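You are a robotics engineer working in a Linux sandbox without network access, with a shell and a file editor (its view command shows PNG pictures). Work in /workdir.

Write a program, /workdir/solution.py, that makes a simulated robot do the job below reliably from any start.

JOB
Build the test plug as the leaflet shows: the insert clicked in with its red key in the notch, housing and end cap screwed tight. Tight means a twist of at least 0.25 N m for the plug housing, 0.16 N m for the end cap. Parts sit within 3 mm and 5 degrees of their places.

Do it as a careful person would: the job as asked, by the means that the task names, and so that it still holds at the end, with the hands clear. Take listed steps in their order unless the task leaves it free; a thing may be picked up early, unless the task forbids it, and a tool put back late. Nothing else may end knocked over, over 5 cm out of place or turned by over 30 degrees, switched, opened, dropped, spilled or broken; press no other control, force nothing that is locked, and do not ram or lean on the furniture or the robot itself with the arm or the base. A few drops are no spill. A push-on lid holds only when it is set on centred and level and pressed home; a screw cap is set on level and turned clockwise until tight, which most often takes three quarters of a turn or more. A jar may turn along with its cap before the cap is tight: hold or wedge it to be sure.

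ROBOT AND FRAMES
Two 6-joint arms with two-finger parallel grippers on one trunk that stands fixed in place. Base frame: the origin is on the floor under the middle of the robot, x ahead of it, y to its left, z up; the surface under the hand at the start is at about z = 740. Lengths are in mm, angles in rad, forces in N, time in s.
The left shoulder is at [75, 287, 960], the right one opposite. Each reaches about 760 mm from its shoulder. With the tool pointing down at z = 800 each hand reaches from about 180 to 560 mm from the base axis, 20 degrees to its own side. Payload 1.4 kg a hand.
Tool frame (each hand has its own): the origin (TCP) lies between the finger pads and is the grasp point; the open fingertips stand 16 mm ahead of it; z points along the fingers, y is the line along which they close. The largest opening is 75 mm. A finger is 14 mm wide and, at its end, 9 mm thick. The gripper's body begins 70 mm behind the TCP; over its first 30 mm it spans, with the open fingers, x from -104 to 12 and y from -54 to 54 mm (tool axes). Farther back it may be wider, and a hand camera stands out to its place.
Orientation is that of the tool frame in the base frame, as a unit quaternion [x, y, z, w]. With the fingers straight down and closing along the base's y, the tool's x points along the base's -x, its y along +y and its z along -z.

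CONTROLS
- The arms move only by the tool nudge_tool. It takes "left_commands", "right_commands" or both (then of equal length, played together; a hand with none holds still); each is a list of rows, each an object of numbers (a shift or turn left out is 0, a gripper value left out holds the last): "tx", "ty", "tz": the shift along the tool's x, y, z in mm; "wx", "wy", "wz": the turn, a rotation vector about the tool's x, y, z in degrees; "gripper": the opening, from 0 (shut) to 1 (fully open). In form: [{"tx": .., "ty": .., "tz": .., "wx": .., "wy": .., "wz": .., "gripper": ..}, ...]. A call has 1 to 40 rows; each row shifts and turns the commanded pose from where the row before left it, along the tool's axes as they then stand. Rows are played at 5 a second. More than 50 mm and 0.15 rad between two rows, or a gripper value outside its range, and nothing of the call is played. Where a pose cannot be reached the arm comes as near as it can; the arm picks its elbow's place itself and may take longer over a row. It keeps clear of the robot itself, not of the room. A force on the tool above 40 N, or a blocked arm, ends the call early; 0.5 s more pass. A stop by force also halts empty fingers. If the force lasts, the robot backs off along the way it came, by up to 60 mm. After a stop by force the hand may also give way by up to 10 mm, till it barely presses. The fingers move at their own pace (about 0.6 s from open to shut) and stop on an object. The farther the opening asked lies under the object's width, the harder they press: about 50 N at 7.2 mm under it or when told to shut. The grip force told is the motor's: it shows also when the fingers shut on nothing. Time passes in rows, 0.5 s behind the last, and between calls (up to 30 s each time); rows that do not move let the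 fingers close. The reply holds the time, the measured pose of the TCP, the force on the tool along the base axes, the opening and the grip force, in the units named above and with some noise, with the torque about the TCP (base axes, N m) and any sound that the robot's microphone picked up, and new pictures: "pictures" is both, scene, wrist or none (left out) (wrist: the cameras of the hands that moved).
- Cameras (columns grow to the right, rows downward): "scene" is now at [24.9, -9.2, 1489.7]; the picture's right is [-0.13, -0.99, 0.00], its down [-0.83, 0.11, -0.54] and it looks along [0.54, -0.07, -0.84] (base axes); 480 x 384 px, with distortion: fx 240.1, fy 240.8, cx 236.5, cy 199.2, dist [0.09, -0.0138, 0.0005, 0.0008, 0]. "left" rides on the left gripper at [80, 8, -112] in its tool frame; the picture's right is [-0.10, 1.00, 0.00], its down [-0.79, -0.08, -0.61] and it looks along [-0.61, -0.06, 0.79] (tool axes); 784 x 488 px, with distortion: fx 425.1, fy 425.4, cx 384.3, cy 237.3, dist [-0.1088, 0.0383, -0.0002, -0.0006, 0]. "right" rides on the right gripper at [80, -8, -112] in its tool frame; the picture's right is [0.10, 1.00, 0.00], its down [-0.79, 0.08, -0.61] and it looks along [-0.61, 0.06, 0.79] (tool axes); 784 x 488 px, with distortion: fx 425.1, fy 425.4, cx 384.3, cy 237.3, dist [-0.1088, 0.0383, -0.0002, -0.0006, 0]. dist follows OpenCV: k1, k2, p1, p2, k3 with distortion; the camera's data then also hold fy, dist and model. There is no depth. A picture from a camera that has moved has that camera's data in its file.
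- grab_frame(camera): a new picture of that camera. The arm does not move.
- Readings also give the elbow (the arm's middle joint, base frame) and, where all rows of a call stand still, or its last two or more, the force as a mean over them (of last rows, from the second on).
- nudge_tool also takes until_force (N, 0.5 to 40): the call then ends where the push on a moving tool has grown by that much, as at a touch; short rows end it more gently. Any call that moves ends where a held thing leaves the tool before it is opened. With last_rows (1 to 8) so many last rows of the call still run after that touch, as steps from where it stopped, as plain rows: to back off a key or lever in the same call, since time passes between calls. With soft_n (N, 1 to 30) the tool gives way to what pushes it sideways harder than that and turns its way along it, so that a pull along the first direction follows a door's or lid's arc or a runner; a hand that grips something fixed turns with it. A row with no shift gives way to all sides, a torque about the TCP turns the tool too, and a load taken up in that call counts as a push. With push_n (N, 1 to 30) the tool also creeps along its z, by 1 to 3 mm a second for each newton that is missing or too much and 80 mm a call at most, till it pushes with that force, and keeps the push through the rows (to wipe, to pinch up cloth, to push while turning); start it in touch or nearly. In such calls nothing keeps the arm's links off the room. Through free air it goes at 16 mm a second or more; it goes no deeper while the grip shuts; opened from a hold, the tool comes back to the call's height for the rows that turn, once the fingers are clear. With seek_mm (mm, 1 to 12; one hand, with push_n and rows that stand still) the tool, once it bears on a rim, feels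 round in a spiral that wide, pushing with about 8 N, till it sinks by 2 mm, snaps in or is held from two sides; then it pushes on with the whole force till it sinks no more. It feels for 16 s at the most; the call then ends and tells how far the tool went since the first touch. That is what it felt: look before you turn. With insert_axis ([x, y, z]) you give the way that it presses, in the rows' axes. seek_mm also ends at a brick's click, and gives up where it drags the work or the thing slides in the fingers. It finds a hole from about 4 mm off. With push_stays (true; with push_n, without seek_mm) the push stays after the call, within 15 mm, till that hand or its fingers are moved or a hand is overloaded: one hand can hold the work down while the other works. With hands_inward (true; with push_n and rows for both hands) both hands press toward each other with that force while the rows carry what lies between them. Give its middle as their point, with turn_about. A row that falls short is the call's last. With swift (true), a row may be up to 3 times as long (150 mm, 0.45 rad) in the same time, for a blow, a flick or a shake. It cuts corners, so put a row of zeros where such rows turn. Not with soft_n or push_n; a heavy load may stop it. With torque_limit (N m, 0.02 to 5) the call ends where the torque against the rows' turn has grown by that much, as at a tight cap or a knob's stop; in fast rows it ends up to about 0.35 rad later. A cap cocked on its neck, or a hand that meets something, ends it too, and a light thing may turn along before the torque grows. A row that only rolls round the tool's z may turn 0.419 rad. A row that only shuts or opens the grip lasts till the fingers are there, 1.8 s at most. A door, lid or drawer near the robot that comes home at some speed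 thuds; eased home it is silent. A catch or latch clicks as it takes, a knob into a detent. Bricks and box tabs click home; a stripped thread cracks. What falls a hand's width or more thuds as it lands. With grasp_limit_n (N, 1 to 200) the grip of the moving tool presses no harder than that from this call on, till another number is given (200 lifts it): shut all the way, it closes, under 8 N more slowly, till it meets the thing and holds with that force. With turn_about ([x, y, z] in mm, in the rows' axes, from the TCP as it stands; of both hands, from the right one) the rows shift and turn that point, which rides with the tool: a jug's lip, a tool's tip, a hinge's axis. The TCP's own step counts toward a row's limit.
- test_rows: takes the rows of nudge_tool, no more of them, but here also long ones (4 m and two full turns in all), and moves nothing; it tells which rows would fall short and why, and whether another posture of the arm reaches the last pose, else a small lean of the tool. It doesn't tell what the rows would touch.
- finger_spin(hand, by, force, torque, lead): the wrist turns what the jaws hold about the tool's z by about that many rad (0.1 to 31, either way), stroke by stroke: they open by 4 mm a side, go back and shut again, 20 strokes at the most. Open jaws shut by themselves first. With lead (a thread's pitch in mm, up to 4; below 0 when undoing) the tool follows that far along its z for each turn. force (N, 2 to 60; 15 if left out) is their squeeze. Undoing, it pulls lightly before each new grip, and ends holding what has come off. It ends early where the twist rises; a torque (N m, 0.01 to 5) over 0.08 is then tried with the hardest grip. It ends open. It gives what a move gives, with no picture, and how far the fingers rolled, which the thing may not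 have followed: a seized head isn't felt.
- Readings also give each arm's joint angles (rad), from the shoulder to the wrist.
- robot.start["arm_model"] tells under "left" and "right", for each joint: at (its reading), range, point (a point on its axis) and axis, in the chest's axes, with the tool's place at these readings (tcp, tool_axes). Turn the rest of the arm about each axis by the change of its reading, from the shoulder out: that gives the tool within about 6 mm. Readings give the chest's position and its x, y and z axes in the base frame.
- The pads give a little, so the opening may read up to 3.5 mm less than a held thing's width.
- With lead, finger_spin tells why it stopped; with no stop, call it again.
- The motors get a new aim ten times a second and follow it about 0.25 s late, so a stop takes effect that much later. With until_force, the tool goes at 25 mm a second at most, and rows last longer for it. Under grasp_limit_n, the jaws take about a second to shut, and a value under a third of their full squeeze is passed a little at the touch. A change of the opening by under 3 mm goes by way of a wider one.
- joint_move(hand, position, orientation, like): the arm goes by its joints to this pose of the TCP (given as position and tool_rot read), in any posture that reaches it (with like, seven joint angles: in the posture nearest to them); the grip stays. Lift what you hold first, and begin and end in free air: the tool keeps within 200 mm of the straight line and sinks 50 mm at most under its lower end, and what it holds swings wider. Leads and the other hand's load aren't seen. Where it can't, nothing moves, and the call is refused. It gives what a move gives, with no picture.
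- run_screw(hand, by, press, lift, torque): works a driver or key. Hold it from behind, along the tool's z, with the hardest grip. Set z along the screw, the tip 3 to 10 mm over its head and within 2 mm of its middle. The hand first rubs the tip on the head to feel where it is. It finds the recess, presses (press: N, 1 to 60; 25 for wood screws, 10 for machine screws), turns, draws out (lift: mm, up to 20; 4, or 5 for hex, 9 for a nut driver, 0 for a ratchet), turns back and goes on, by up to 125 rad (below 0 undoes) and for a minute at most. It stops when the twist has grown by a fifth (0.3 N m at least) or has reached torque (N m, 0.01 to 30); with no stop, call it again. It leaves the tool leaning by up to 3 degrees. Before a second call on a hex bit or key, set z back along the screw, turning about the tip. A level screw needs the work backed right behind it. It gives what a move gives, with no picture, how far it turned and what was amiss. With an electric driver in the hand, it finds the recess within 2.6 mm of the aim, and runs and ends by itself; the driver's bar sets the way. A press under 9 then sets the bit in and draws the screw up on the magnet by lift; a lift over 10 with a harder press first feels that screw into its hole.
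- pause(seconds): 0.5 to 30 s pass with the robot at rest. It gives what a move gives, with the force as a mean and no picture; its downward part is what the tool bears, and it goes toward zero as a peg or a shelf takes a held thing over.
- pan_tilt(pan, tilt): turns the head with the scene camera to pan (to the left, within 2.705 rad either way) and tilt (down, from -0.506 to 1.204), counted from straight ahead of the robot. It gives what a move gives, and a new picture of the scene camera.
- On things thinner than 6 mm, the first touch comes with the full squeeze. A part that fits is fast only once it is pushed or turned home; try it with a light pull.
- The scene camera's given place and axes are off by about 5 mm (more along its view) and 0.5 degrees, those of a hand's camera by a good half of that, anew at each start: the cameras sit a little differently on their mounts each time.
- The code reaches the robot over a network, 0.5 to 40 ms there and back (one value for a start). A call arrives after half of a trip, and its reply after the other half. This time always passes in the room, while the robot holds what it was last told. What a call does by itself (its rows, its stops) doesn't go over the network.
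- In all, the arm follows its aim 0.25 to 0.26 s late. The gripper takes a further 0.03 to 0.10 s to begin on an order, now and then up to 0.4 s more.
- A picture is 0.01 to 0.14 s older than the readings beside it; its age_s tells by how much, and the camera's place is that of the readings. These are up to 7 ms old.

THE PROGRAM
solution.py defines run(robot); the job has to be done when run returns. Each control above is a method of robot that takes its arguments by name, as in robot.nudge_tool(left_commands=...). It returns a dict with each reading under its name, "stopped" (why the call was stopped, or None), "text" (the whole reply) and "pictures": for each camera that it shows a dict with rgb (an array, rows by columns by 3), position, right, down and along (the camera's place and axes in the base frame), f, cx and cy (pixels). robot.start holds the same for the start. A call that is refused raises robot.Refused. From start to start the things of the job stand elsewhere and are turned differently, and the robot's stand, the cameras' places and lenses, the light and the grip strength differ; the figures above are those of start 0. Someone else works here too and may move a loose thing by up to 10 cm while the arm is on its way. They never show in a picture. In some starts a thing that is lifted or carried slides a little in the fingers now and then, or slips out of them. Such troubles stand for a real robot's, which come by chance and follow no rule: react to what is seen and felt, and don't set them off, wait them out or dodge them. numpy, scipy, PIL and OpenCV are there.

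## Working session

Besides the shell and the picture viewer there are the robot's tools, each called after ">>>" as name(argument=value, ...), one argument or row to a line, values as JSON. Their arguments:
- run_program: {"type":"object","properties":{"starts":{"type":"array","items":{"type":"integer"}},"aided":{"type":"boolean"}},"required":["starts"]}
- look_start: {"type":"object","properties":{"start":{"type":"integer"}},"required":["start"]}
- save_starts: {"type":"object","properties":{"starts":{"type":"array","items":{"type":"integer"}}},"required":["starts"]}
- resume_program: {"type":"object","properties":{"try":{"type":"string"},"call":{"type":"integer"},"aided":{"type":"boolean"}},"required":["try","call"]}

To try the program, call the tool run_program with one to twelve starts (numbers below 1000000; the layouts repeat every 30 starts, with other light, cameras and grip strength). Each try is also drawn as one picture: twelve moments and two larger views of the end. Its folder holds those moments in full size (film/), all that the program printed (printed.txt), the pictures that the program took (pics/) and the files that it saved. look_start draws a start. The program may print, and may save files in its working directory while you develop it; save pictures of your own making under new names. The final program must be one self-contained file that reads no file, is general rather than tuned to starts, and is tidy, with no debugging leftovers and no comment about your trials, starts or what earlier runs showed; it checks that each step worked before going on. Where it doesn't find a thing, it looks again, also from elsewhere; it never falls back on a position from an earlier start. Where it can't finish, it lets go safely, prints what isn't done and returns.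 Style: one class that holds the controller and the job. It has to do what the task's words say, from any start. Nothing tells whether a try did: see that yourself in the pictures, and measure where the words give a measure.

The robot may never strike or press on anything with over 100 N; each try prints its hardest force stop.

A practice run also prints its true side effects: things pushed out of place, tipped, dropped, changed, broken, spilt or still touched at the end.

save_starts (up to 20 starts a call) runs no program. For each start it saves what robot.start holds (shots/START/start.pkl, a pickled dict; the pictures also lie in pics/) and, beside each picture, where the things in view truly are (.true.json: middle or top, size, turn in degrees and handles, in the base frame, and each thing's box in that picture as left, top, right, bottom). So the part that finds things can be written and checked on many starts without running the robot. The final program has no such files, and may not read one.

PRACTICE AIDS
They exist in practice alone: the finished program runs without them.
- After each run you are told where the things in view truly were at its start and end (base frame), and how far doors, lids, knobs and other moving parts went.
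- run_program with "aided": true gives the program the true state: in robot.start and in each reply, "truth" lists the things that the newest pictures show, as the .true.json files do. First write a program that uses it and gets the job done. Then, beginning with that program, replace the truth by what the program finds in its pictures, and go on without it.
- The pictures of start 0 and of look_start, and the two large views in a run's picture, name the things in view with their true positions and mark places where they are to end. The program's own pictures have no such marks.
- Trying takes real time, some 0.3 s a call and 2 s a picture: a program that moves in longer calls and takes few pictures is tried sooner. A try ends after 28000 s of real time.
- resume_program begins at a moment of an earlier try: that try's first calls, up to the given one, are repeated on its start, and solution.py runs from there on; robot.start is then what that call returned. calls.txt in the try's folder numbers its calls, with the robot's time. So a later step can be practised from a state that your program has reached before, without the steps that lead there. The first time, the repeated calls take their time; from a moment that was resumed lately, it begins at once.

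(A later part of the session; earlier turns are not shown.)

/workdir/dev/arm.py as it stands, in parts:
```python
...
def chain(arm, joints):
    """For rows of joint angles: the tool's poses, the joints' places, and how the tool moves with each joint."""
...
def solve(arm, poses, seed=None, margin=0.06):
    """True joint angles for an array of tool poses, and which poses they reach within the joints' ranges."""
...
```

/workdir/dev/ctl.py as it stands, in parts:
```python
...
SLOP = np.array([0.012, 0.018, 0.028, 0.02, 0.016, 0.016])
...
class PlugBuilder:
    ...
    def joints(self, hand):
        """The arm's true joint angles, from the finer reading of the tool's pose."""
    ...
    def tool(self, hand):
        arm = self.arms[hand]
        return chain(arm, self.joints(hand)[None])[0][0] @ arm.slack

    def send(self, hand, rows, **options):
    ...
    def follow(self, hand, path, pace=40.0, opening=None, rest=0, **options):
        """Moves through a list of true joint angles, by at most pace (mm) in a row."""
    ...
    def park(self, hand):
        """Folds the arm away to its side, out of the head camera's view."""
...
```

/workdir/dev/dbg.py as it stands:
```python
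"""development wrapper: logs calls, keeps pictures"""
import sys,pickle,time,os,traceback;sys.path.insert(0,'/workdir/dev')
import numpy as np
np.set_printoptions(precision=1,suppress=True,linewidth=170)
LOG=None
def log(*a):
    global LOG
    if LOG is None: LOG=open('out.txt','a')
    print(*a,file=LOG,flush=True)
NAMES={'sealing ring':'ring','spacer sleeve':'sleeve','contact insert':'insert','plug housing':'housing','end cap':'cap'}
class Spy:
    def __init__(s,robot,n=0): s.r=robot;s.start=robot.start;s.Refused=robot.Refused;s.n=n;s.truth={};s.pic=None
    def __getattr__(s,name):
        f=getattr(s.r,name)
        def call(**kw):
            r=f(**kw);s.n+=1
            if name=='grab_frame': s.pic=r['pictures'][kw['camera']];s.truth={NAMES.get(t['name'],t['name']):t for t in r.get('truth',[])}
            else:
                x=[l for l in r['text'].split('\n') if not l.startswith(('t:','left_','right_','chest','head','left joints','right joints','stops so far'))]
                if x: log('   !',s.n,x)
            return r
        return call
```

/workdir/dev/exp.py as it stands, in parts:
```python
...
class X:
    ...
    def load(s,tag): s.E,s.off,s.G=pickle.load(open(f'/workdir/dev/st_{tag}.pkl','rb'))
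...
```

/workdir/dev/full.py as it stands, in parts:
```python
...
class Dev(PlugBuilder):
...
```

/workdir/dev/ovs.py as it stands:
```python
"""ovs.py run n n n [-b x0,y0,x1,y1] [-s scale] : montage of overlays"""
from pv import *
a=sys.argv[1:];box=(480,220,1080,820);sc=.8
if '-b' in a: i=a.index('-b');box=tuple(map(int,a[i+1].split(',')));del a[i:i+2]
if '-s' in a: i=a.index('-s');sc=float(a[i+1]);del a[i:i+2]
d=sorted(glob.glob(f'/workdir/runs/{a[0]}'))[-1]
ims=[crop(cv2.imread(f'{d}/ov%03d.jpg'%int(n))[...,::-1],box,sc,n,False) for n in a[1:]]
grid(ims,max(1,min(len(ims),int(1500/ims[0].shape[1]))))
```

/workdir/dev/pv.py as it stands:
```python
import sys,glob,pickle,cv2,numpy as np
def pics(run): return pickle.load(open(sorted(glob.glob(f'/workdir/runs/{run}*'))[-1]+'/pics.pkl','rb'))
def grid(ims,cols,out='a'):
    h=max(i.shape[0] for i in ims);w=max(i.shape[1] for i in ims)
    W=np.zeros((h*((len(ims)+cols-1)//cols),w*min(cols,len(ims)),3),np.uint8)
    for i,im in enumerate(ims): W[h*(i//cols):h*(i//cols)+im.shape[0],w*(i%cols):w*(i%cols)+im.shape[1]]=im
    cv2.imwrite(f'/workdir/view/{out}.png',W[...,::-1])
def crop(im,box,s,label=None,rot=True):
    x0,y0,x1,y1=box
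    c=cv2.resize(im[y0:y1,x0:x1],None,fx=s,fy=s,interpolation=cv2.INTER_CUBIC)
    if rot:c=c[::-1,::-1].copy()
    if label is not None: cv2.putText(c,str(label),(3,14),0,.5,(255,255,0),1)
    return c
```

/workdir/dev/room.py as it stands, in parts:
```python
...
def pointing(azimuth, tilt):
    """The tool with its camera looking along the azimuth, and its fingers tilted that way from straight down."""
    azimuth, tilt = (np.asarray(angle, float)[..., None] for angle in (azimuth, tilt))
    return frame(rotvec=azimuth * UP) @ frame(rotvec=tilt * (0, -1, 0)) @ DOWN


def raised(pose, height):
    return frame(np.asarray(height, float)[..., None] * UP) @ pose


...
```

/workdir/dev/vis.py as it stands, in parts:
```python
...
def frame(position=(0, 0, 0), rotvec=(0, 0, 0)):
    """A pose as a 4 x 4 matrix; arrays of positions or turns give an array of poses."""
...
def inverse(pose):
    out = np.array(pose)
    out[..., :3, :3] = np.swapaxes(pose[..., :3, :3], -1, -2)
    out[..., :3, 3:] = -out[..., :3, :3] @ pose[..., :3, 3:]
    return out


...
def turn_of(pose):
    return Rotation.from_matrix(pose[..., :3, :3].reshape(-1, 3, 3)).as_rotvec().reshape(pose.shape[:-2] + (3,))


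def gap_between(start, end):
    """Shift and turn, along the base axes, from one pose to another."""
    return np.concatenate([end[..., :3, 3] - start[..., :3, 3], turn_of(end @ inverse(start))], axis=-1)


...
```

```bash
cd /workdir && cat > dev/plant4.py <<'E'
from full import *
def rows_of(P):
    st=inverse(P[:-1])@P[1:]
    return [dict(zip(("tx","ty","tz","wx","wy","wz"),r.tolist())) for r in np.hstack([st[:,:3,3],np.degrees(turn_of(st))])]
def run(robot):
    b=Dev(Spy(robot));h='right';b.park('left');arm=b.arms[h];rng=np.random.default_rng(1);D=[]
    for pos,az in (((430,-78,880),5.0),((330,0,880),2.0)):
        G=frame(pos)@pointing(az,0);q=solve(arm,G[None])[0][0];b.follow(h,[q],rest=3)
        for name,ratio,top,tail in (('fast',1,5,0),('r.7',.7,5,9),('r.8',.8,4,13),('slow',1,1,0)):
            q=b.joints(h);C=b.tool(h);G=C.copy();E=[];senses=None
            for k in range(7):
                goal=frame(rng.uniform(-1.5,1.5,3))@G
                (above,there),_=solve(arm,raised(goal,[12,0]),q,.01);senses=np.where(there>above,1,-1) if senses is None else senses
                back=there-senses*np.maximum(senses*(there-above),SLOP*1.3)
                n=max(2,int(12/top));w=np.r_[np.ones(n if not tail else 1),ratio**np.arange(1,tail+1)];u=np.cumsum(w)/w.sum()
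                Q=np.vstack([np.linspace(q,back,4),np.linspace(back,above,3)[1:],above+u[:,None]*(there-above)])
                b.send(h,rows_of(chain(arm,Q)[0])+[{}]);q=there
                E.append(np.r_[gap_between(goal,b.tool(h))*(1,1,1,57,57,57),1000*(b.joints(h)-there)])
            E=np.array(E)[1:];print(pos[0],name,'mean',E.mean(0)[:3],'sd',np.round(E.std(0)[:6],2).tolist(),E.std(0)[6:]);D.append(E)
    pickle.dump(D,open('plant.pkl','wb'))
E
cat > solution.py <<'E'
import sys
sys.path.insert(0, '/workdir/dev')
from plant4 import run
E
```

```text
(no output)
```

>>> run_program(
  starts=[5],
  aided=true,
)

```text
start 5: the program ran to its end; ended at 220 s after 59 calls; force stops 0; side effects: none; picture: runs/040_start5/film.png
truly, at the start (base frame, mm): sealing ring middle [523.0, -170.0, 757.0], turned -135.0 degrees; spacer sleeve middle [595.0, -141.0, 757.0], turned 97.0 degrees; contact insert middle [520.0, 1.0, 765.0], turned 0.0 degrees; plug housing middle [325.0, -159.0, 771.0], turned -175.0 degrees; end cap middle [462.0, -324.0, 750.0], turned -8.0 degrees; peg board middle [523.0, -170.0, 747.0], turned -135.0 degrees; leaflet middle [693.0, -320.0, 873.0], turned -140.0 degrees
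truly, at the end (base frame, mm): contact insert middle [520.0, 1.0, 765.0], turned 0.0 degrees; plug housing middle [325.0, -159.0, 771.0], turned -175.0 degrees; end cap middle [462.0, -324.0, 750.0], turned -8.0 degrees; peg board middle [523.0, -170.0, 747.0], turned -135.0 degrees
430 fast mean [-1.   1.6  2.4] sd [0.51, 0.41, 0.38, 0.13, 0.16, 0.07] [2.  1.3 3.  2.1 3.3 2.3]
430 r.7 mean [0.6 0.8 0.5] sd [0.55, 0.43, 0.73, 0.15, 0.11, 0.06] [1.5 1.6 3.6 2.8 2.5 0.9]
430 r.8 mean [-0.3 -1.2 -0.1] sd [0.51, 0.28, 0.83, 0.07, 0.06, 0.11] [0.4 2.4 5.5 3.8 0.9 2.2]
430 slow mean [-0.6  1.2 -0.1] sd [0.33, 0.25, 0.25, 0.12, 0.07, 0.07] [1.3 2.5 4.1 3.2 1.9 1.7]
330 fast mean [0.4 1.7 2.7] sd [0.43, 0.47, 0.37, 0.12, 0.12, 0.08] [0.8 2.9 4.3 2.7 2.5 1.4]
330 r.7 mean [-0.1  0.   0.2] sd [0.35, 0.72, 0.61, 0.14, 0.09, 0.18] [0.9 2.6 5.8 3.5 2.  3.3]
330 r.8 mean [-0.1 -0.   0.2] sd [0.25, 0.24, 0.34, 0.11, 0.09, 0.06] [0.8 1.  1.9 1.5 2.  1.4]
330 slow mean [ 0.2 -0.   0.3] sd [0.39, 0.4, 0.52, 0.1, 0.09, 0.05] [0.2 2.6 4.8 3.6 0.9 1. ]
```

```bash
cd /workdir && cut -c1-260 runs/039_start5/out.txt | sed -n 43,60p; rm -f view/a.png; python3 dev/ovs.py 039_start5 31 53 121 125 -b 560,300,1040,780 -s 0.75
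```

```text
101    at [ 0.5  0.8 79.8] [ 1.7 -3.3]   h0.61/0.79 f0.89/0.53 G [ 1.3 -0.4  5.5]
103    at [ 2.6  2.  89.1] [-0.4 -0.7]   h0.65/0.79 f0.86/0.61 G [ 1.6 -0.4  5.1]
105    at [ 2.3  2.5 89.2] [-0.3 -0.6]   h0.68/0.78 f0.86/0.61 G [ 1.9 -0.4  4.9]
107    at [ 2.3  2.8 89.3] [ 0.2 -0.4]   h0.67/0.78 f0.87/0.61 G [ 2.1 -0.4  4.7]
109    at [ 2.   2.9 89.6] [-0.4 -0.3]   h0.66/0.78 f0.86/0.62 G [ 2.2 -0.5  4.5]
111    at [ 1.9  2.9 89.6] [-0.4 -0.1]   h0.65/0.78 f0.86/0.61 G [ 2.2 -0.4  4.4]
113    at [ 1.9  2.8 89.6] [-0.3 -0.1]   h0.64/0.78 f0.86/0.61 G [ 2.3 -0.5  4.4]
115    at [ 1.9  2.8 89.7] [-0.4  0. ]   h0.65/0.78 f0.87/0.61 G [ 2.2 -0.5  4.4]
117    at [ 1.9  2.7 89.5] [-0.3 -0. ]   h0.64/0.78 f0.86/0.61 G [ 2.2 -0.5  4.5]
119    at [ 1.8  2.4 89.6] [-0.6 -0.6]   h0.66/0.78 f0.86/0.62 G [ 2.2 -0.5  4.5]
121    at [ 1.8  2.1 89.5] [-0.2 -1.1]   h0.65/0.78 f0.87/0.62 G [ 2.2 -0.5  4.5]
123    at [ 1.7  2.1 89.6] [-0.6 -0.7]   h0.64/0.78 f0.86/0.62 G [ 2.2 -0.5  4.5]
125    at [ 1.6  2.1 89.6] [-0.7 -0.6]   h0.64/0.78 f0.86/0.62 G [ 2.2 -0.5  4.4]
   ! 126 ['stopped in row 5 (right hand): the force on the tool passed its limit at 41 N (the readings are from after the stop); the commanded pose is now the measured one']
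126 ERROR the right arm was stopped: stopped in row 5 (right hand): the force on the tool passed its limit at 41 N (the readings are from after the stop); the commanded pose is now the measured one
127 ERROR there is no place to put the ring down
128 ERROR there is no place to put the ring down
129 ERROR there is no place to put the ring down
```

View /workdir/view/a.png

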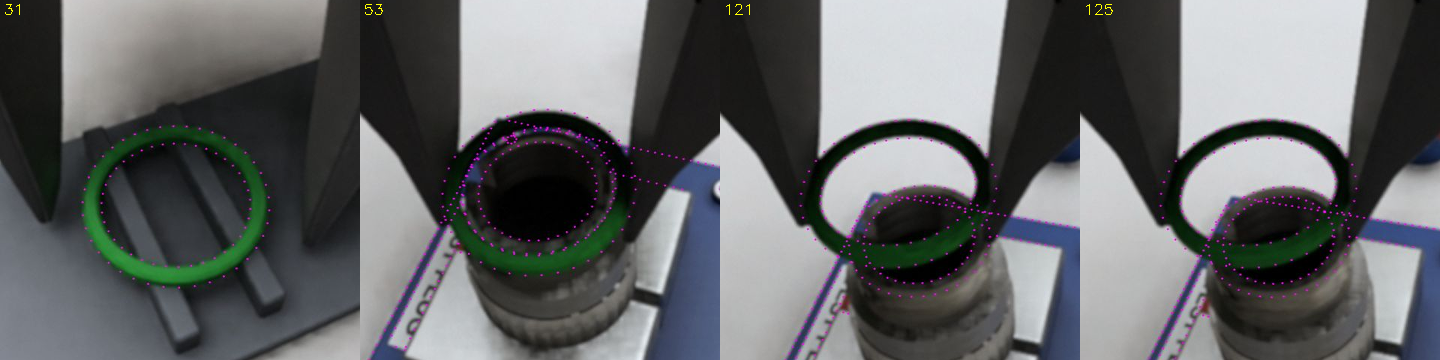

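```bash
cd /workdir && ls runs/039_start5/film; sed -n 100,128p runs/039_start5/calls.txt | tr '\n' ';'; python3 - <<'E'
import sys;sys.path.insert(0,'dev')
from ctl import *
import pickle
np.set_printoptions(precision=1,suppress=True,linewidth=170)
def metas(d):
    f=open(d+'/meta.pkl','rb')
    while True:
        try: yield pickle.load(f)
        except EOFError: return
S=pickle.load(open('runs/039_start5/state_ring.pkl','rb'))[1];arm=S['arms']['right'];print(np.degrees(arm.low),np.degrees(arm.high))
for m in metas('runs/039_start5'):
    if m['n'] in(35,53,75,99,101,103,121):
        T=m['cam']@inverse(m['mount']);print(m['n'],T[:3,3],m['cam'][:3,3],np.degrees(solve(arm,T[None],margin=-.1)[0][0]))
E
```

```text
00_0s.png
01_12s.png
02_27s.png
03_52s.png
04_73s.png
05_89s.png
06_108s.png
07_122s.png
08_144s.png
09_173s.png
10_192s.png
11_222s.png
100 174.8 s nudge_tool;101 174.8 s grab_frame;102 177.2 s nudge_tool;103 177.3 s grab_frame;104 179.5 s nudge_tool;105 179.5 s grab_frame;106 181.8 s nudge_tool;107 181.8 s grab_frame;108 184.1 s nudge_tool;109 184.1 s grab_frame;110 186.4 s nudge_tool;111 186.4 s grab_frame;112 188.8 s nudge_tool;113 188.8 s grab_frame;114 191.5 s nudge_tool;115 191.6 s grab_frame;116 194.2 s nudge_tool;117 194.2 s grab_frame;118 196.5 s nudge_tool;119 196.5 s grab_frame;120 198.8 s nudge_tool;121 198.8 s grab_frame;122 200.9 s nudge_tool;123 201.0 s grab_frame;124 203.2 s nudge_tool;125 203.2 s grab_frame;126 205.0 s nudge_tool;127 206.3 s nudge_tool;128 208.1 s nudge_tool;[-148.  -88.    2.  -88.    2. -118.] [173. 118. 175.  88. 178. 118.]
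35 [429.1 -75.4 848.1] [ 394.5 -147.5  959.1] [ 33.9  49.7  63.6  66.4  90.4 -25.1]
53 [428.3 -76.8 821.1] [ 407.  -155.7  930.7] [ 31.7  55.   60.4  67.9  84.2 -28.3]
75 [429.4 -75.  823.1] [ 406.5 -155.6  931.2] [ 31.6  54.2  61.2  66.9  83.6 -28. ]
99 [427.5 -74.6 822.5] [ 402.2 -162.8  923.9] [ 30.9  49.8  69.   60.2  81.  -29.2]
101 [426.3 -76.7 829.3] [ 401.7 -164.2  931.5] [ 30.7  49.6  67.8  62.3  81.  -29.1]
103 [425.8 -75.8 836.4] [ 399.8 -169.5  932.5] [ 29.8  46.5  71.6  59.3  78.3 -29.9]
121 [424.5 -75.6 836.4] [ 393.6 -168.7  931.7] [ 29.7  45.4  73.5  57.5  78.2 -27.3]
```

View /workdir/runs/039_start5/film.png

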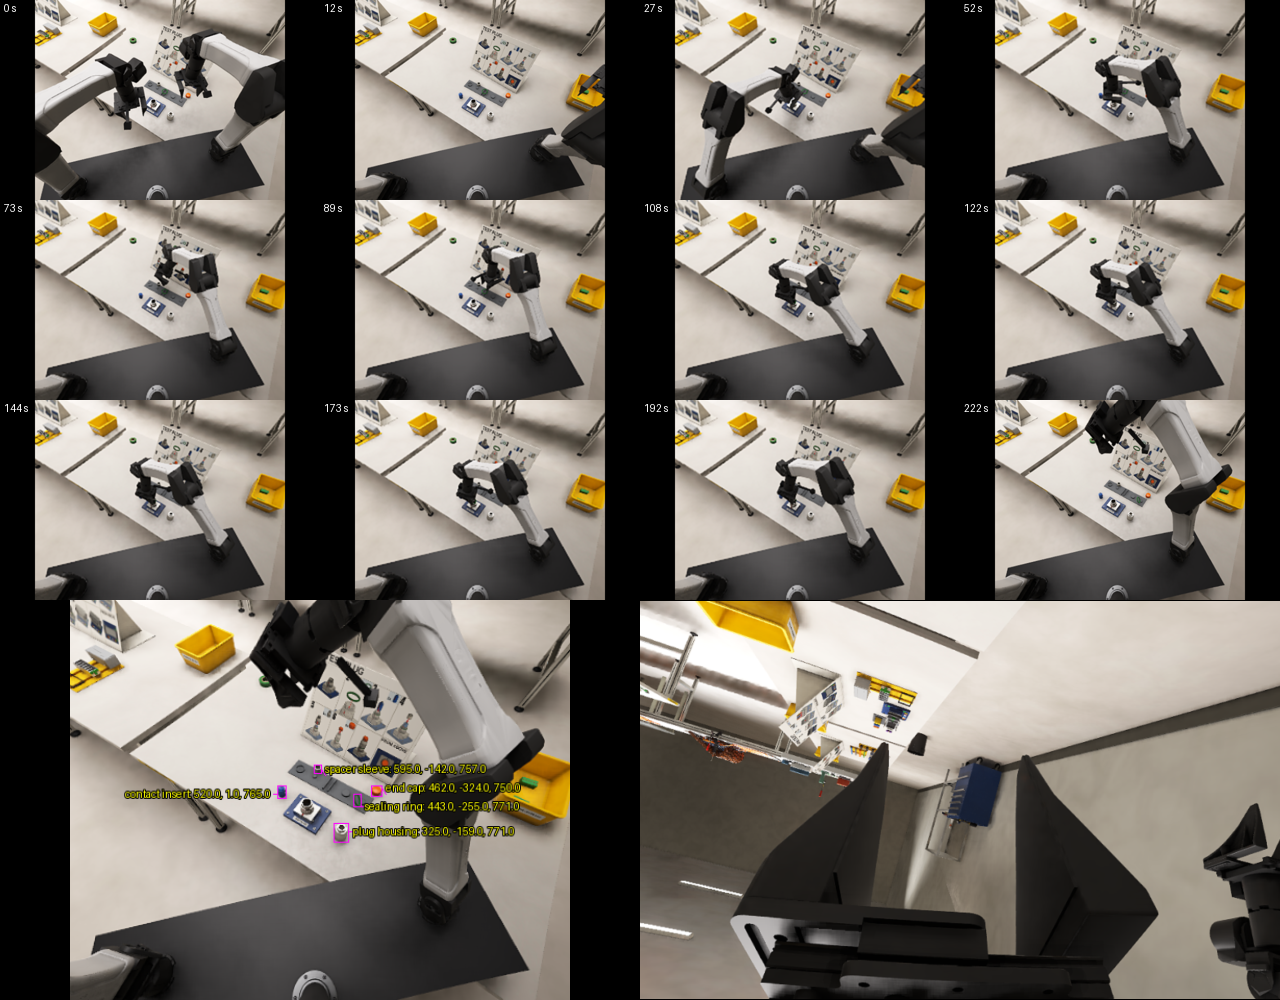

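```bash
cd /workdir; wc -l dev/vis.py dev/arm.py dev/scene.py dev/near.py dev/room.py dev/ctl.py dev/full.py
```

```text
  442 dev/vis.py
   47 dev/arm.py
  182 dev/scene.py
   58 dev/near.py
   41 dev/room.py
  834 dev/ctl.py
   42 dev/full.py
 1646 total
```

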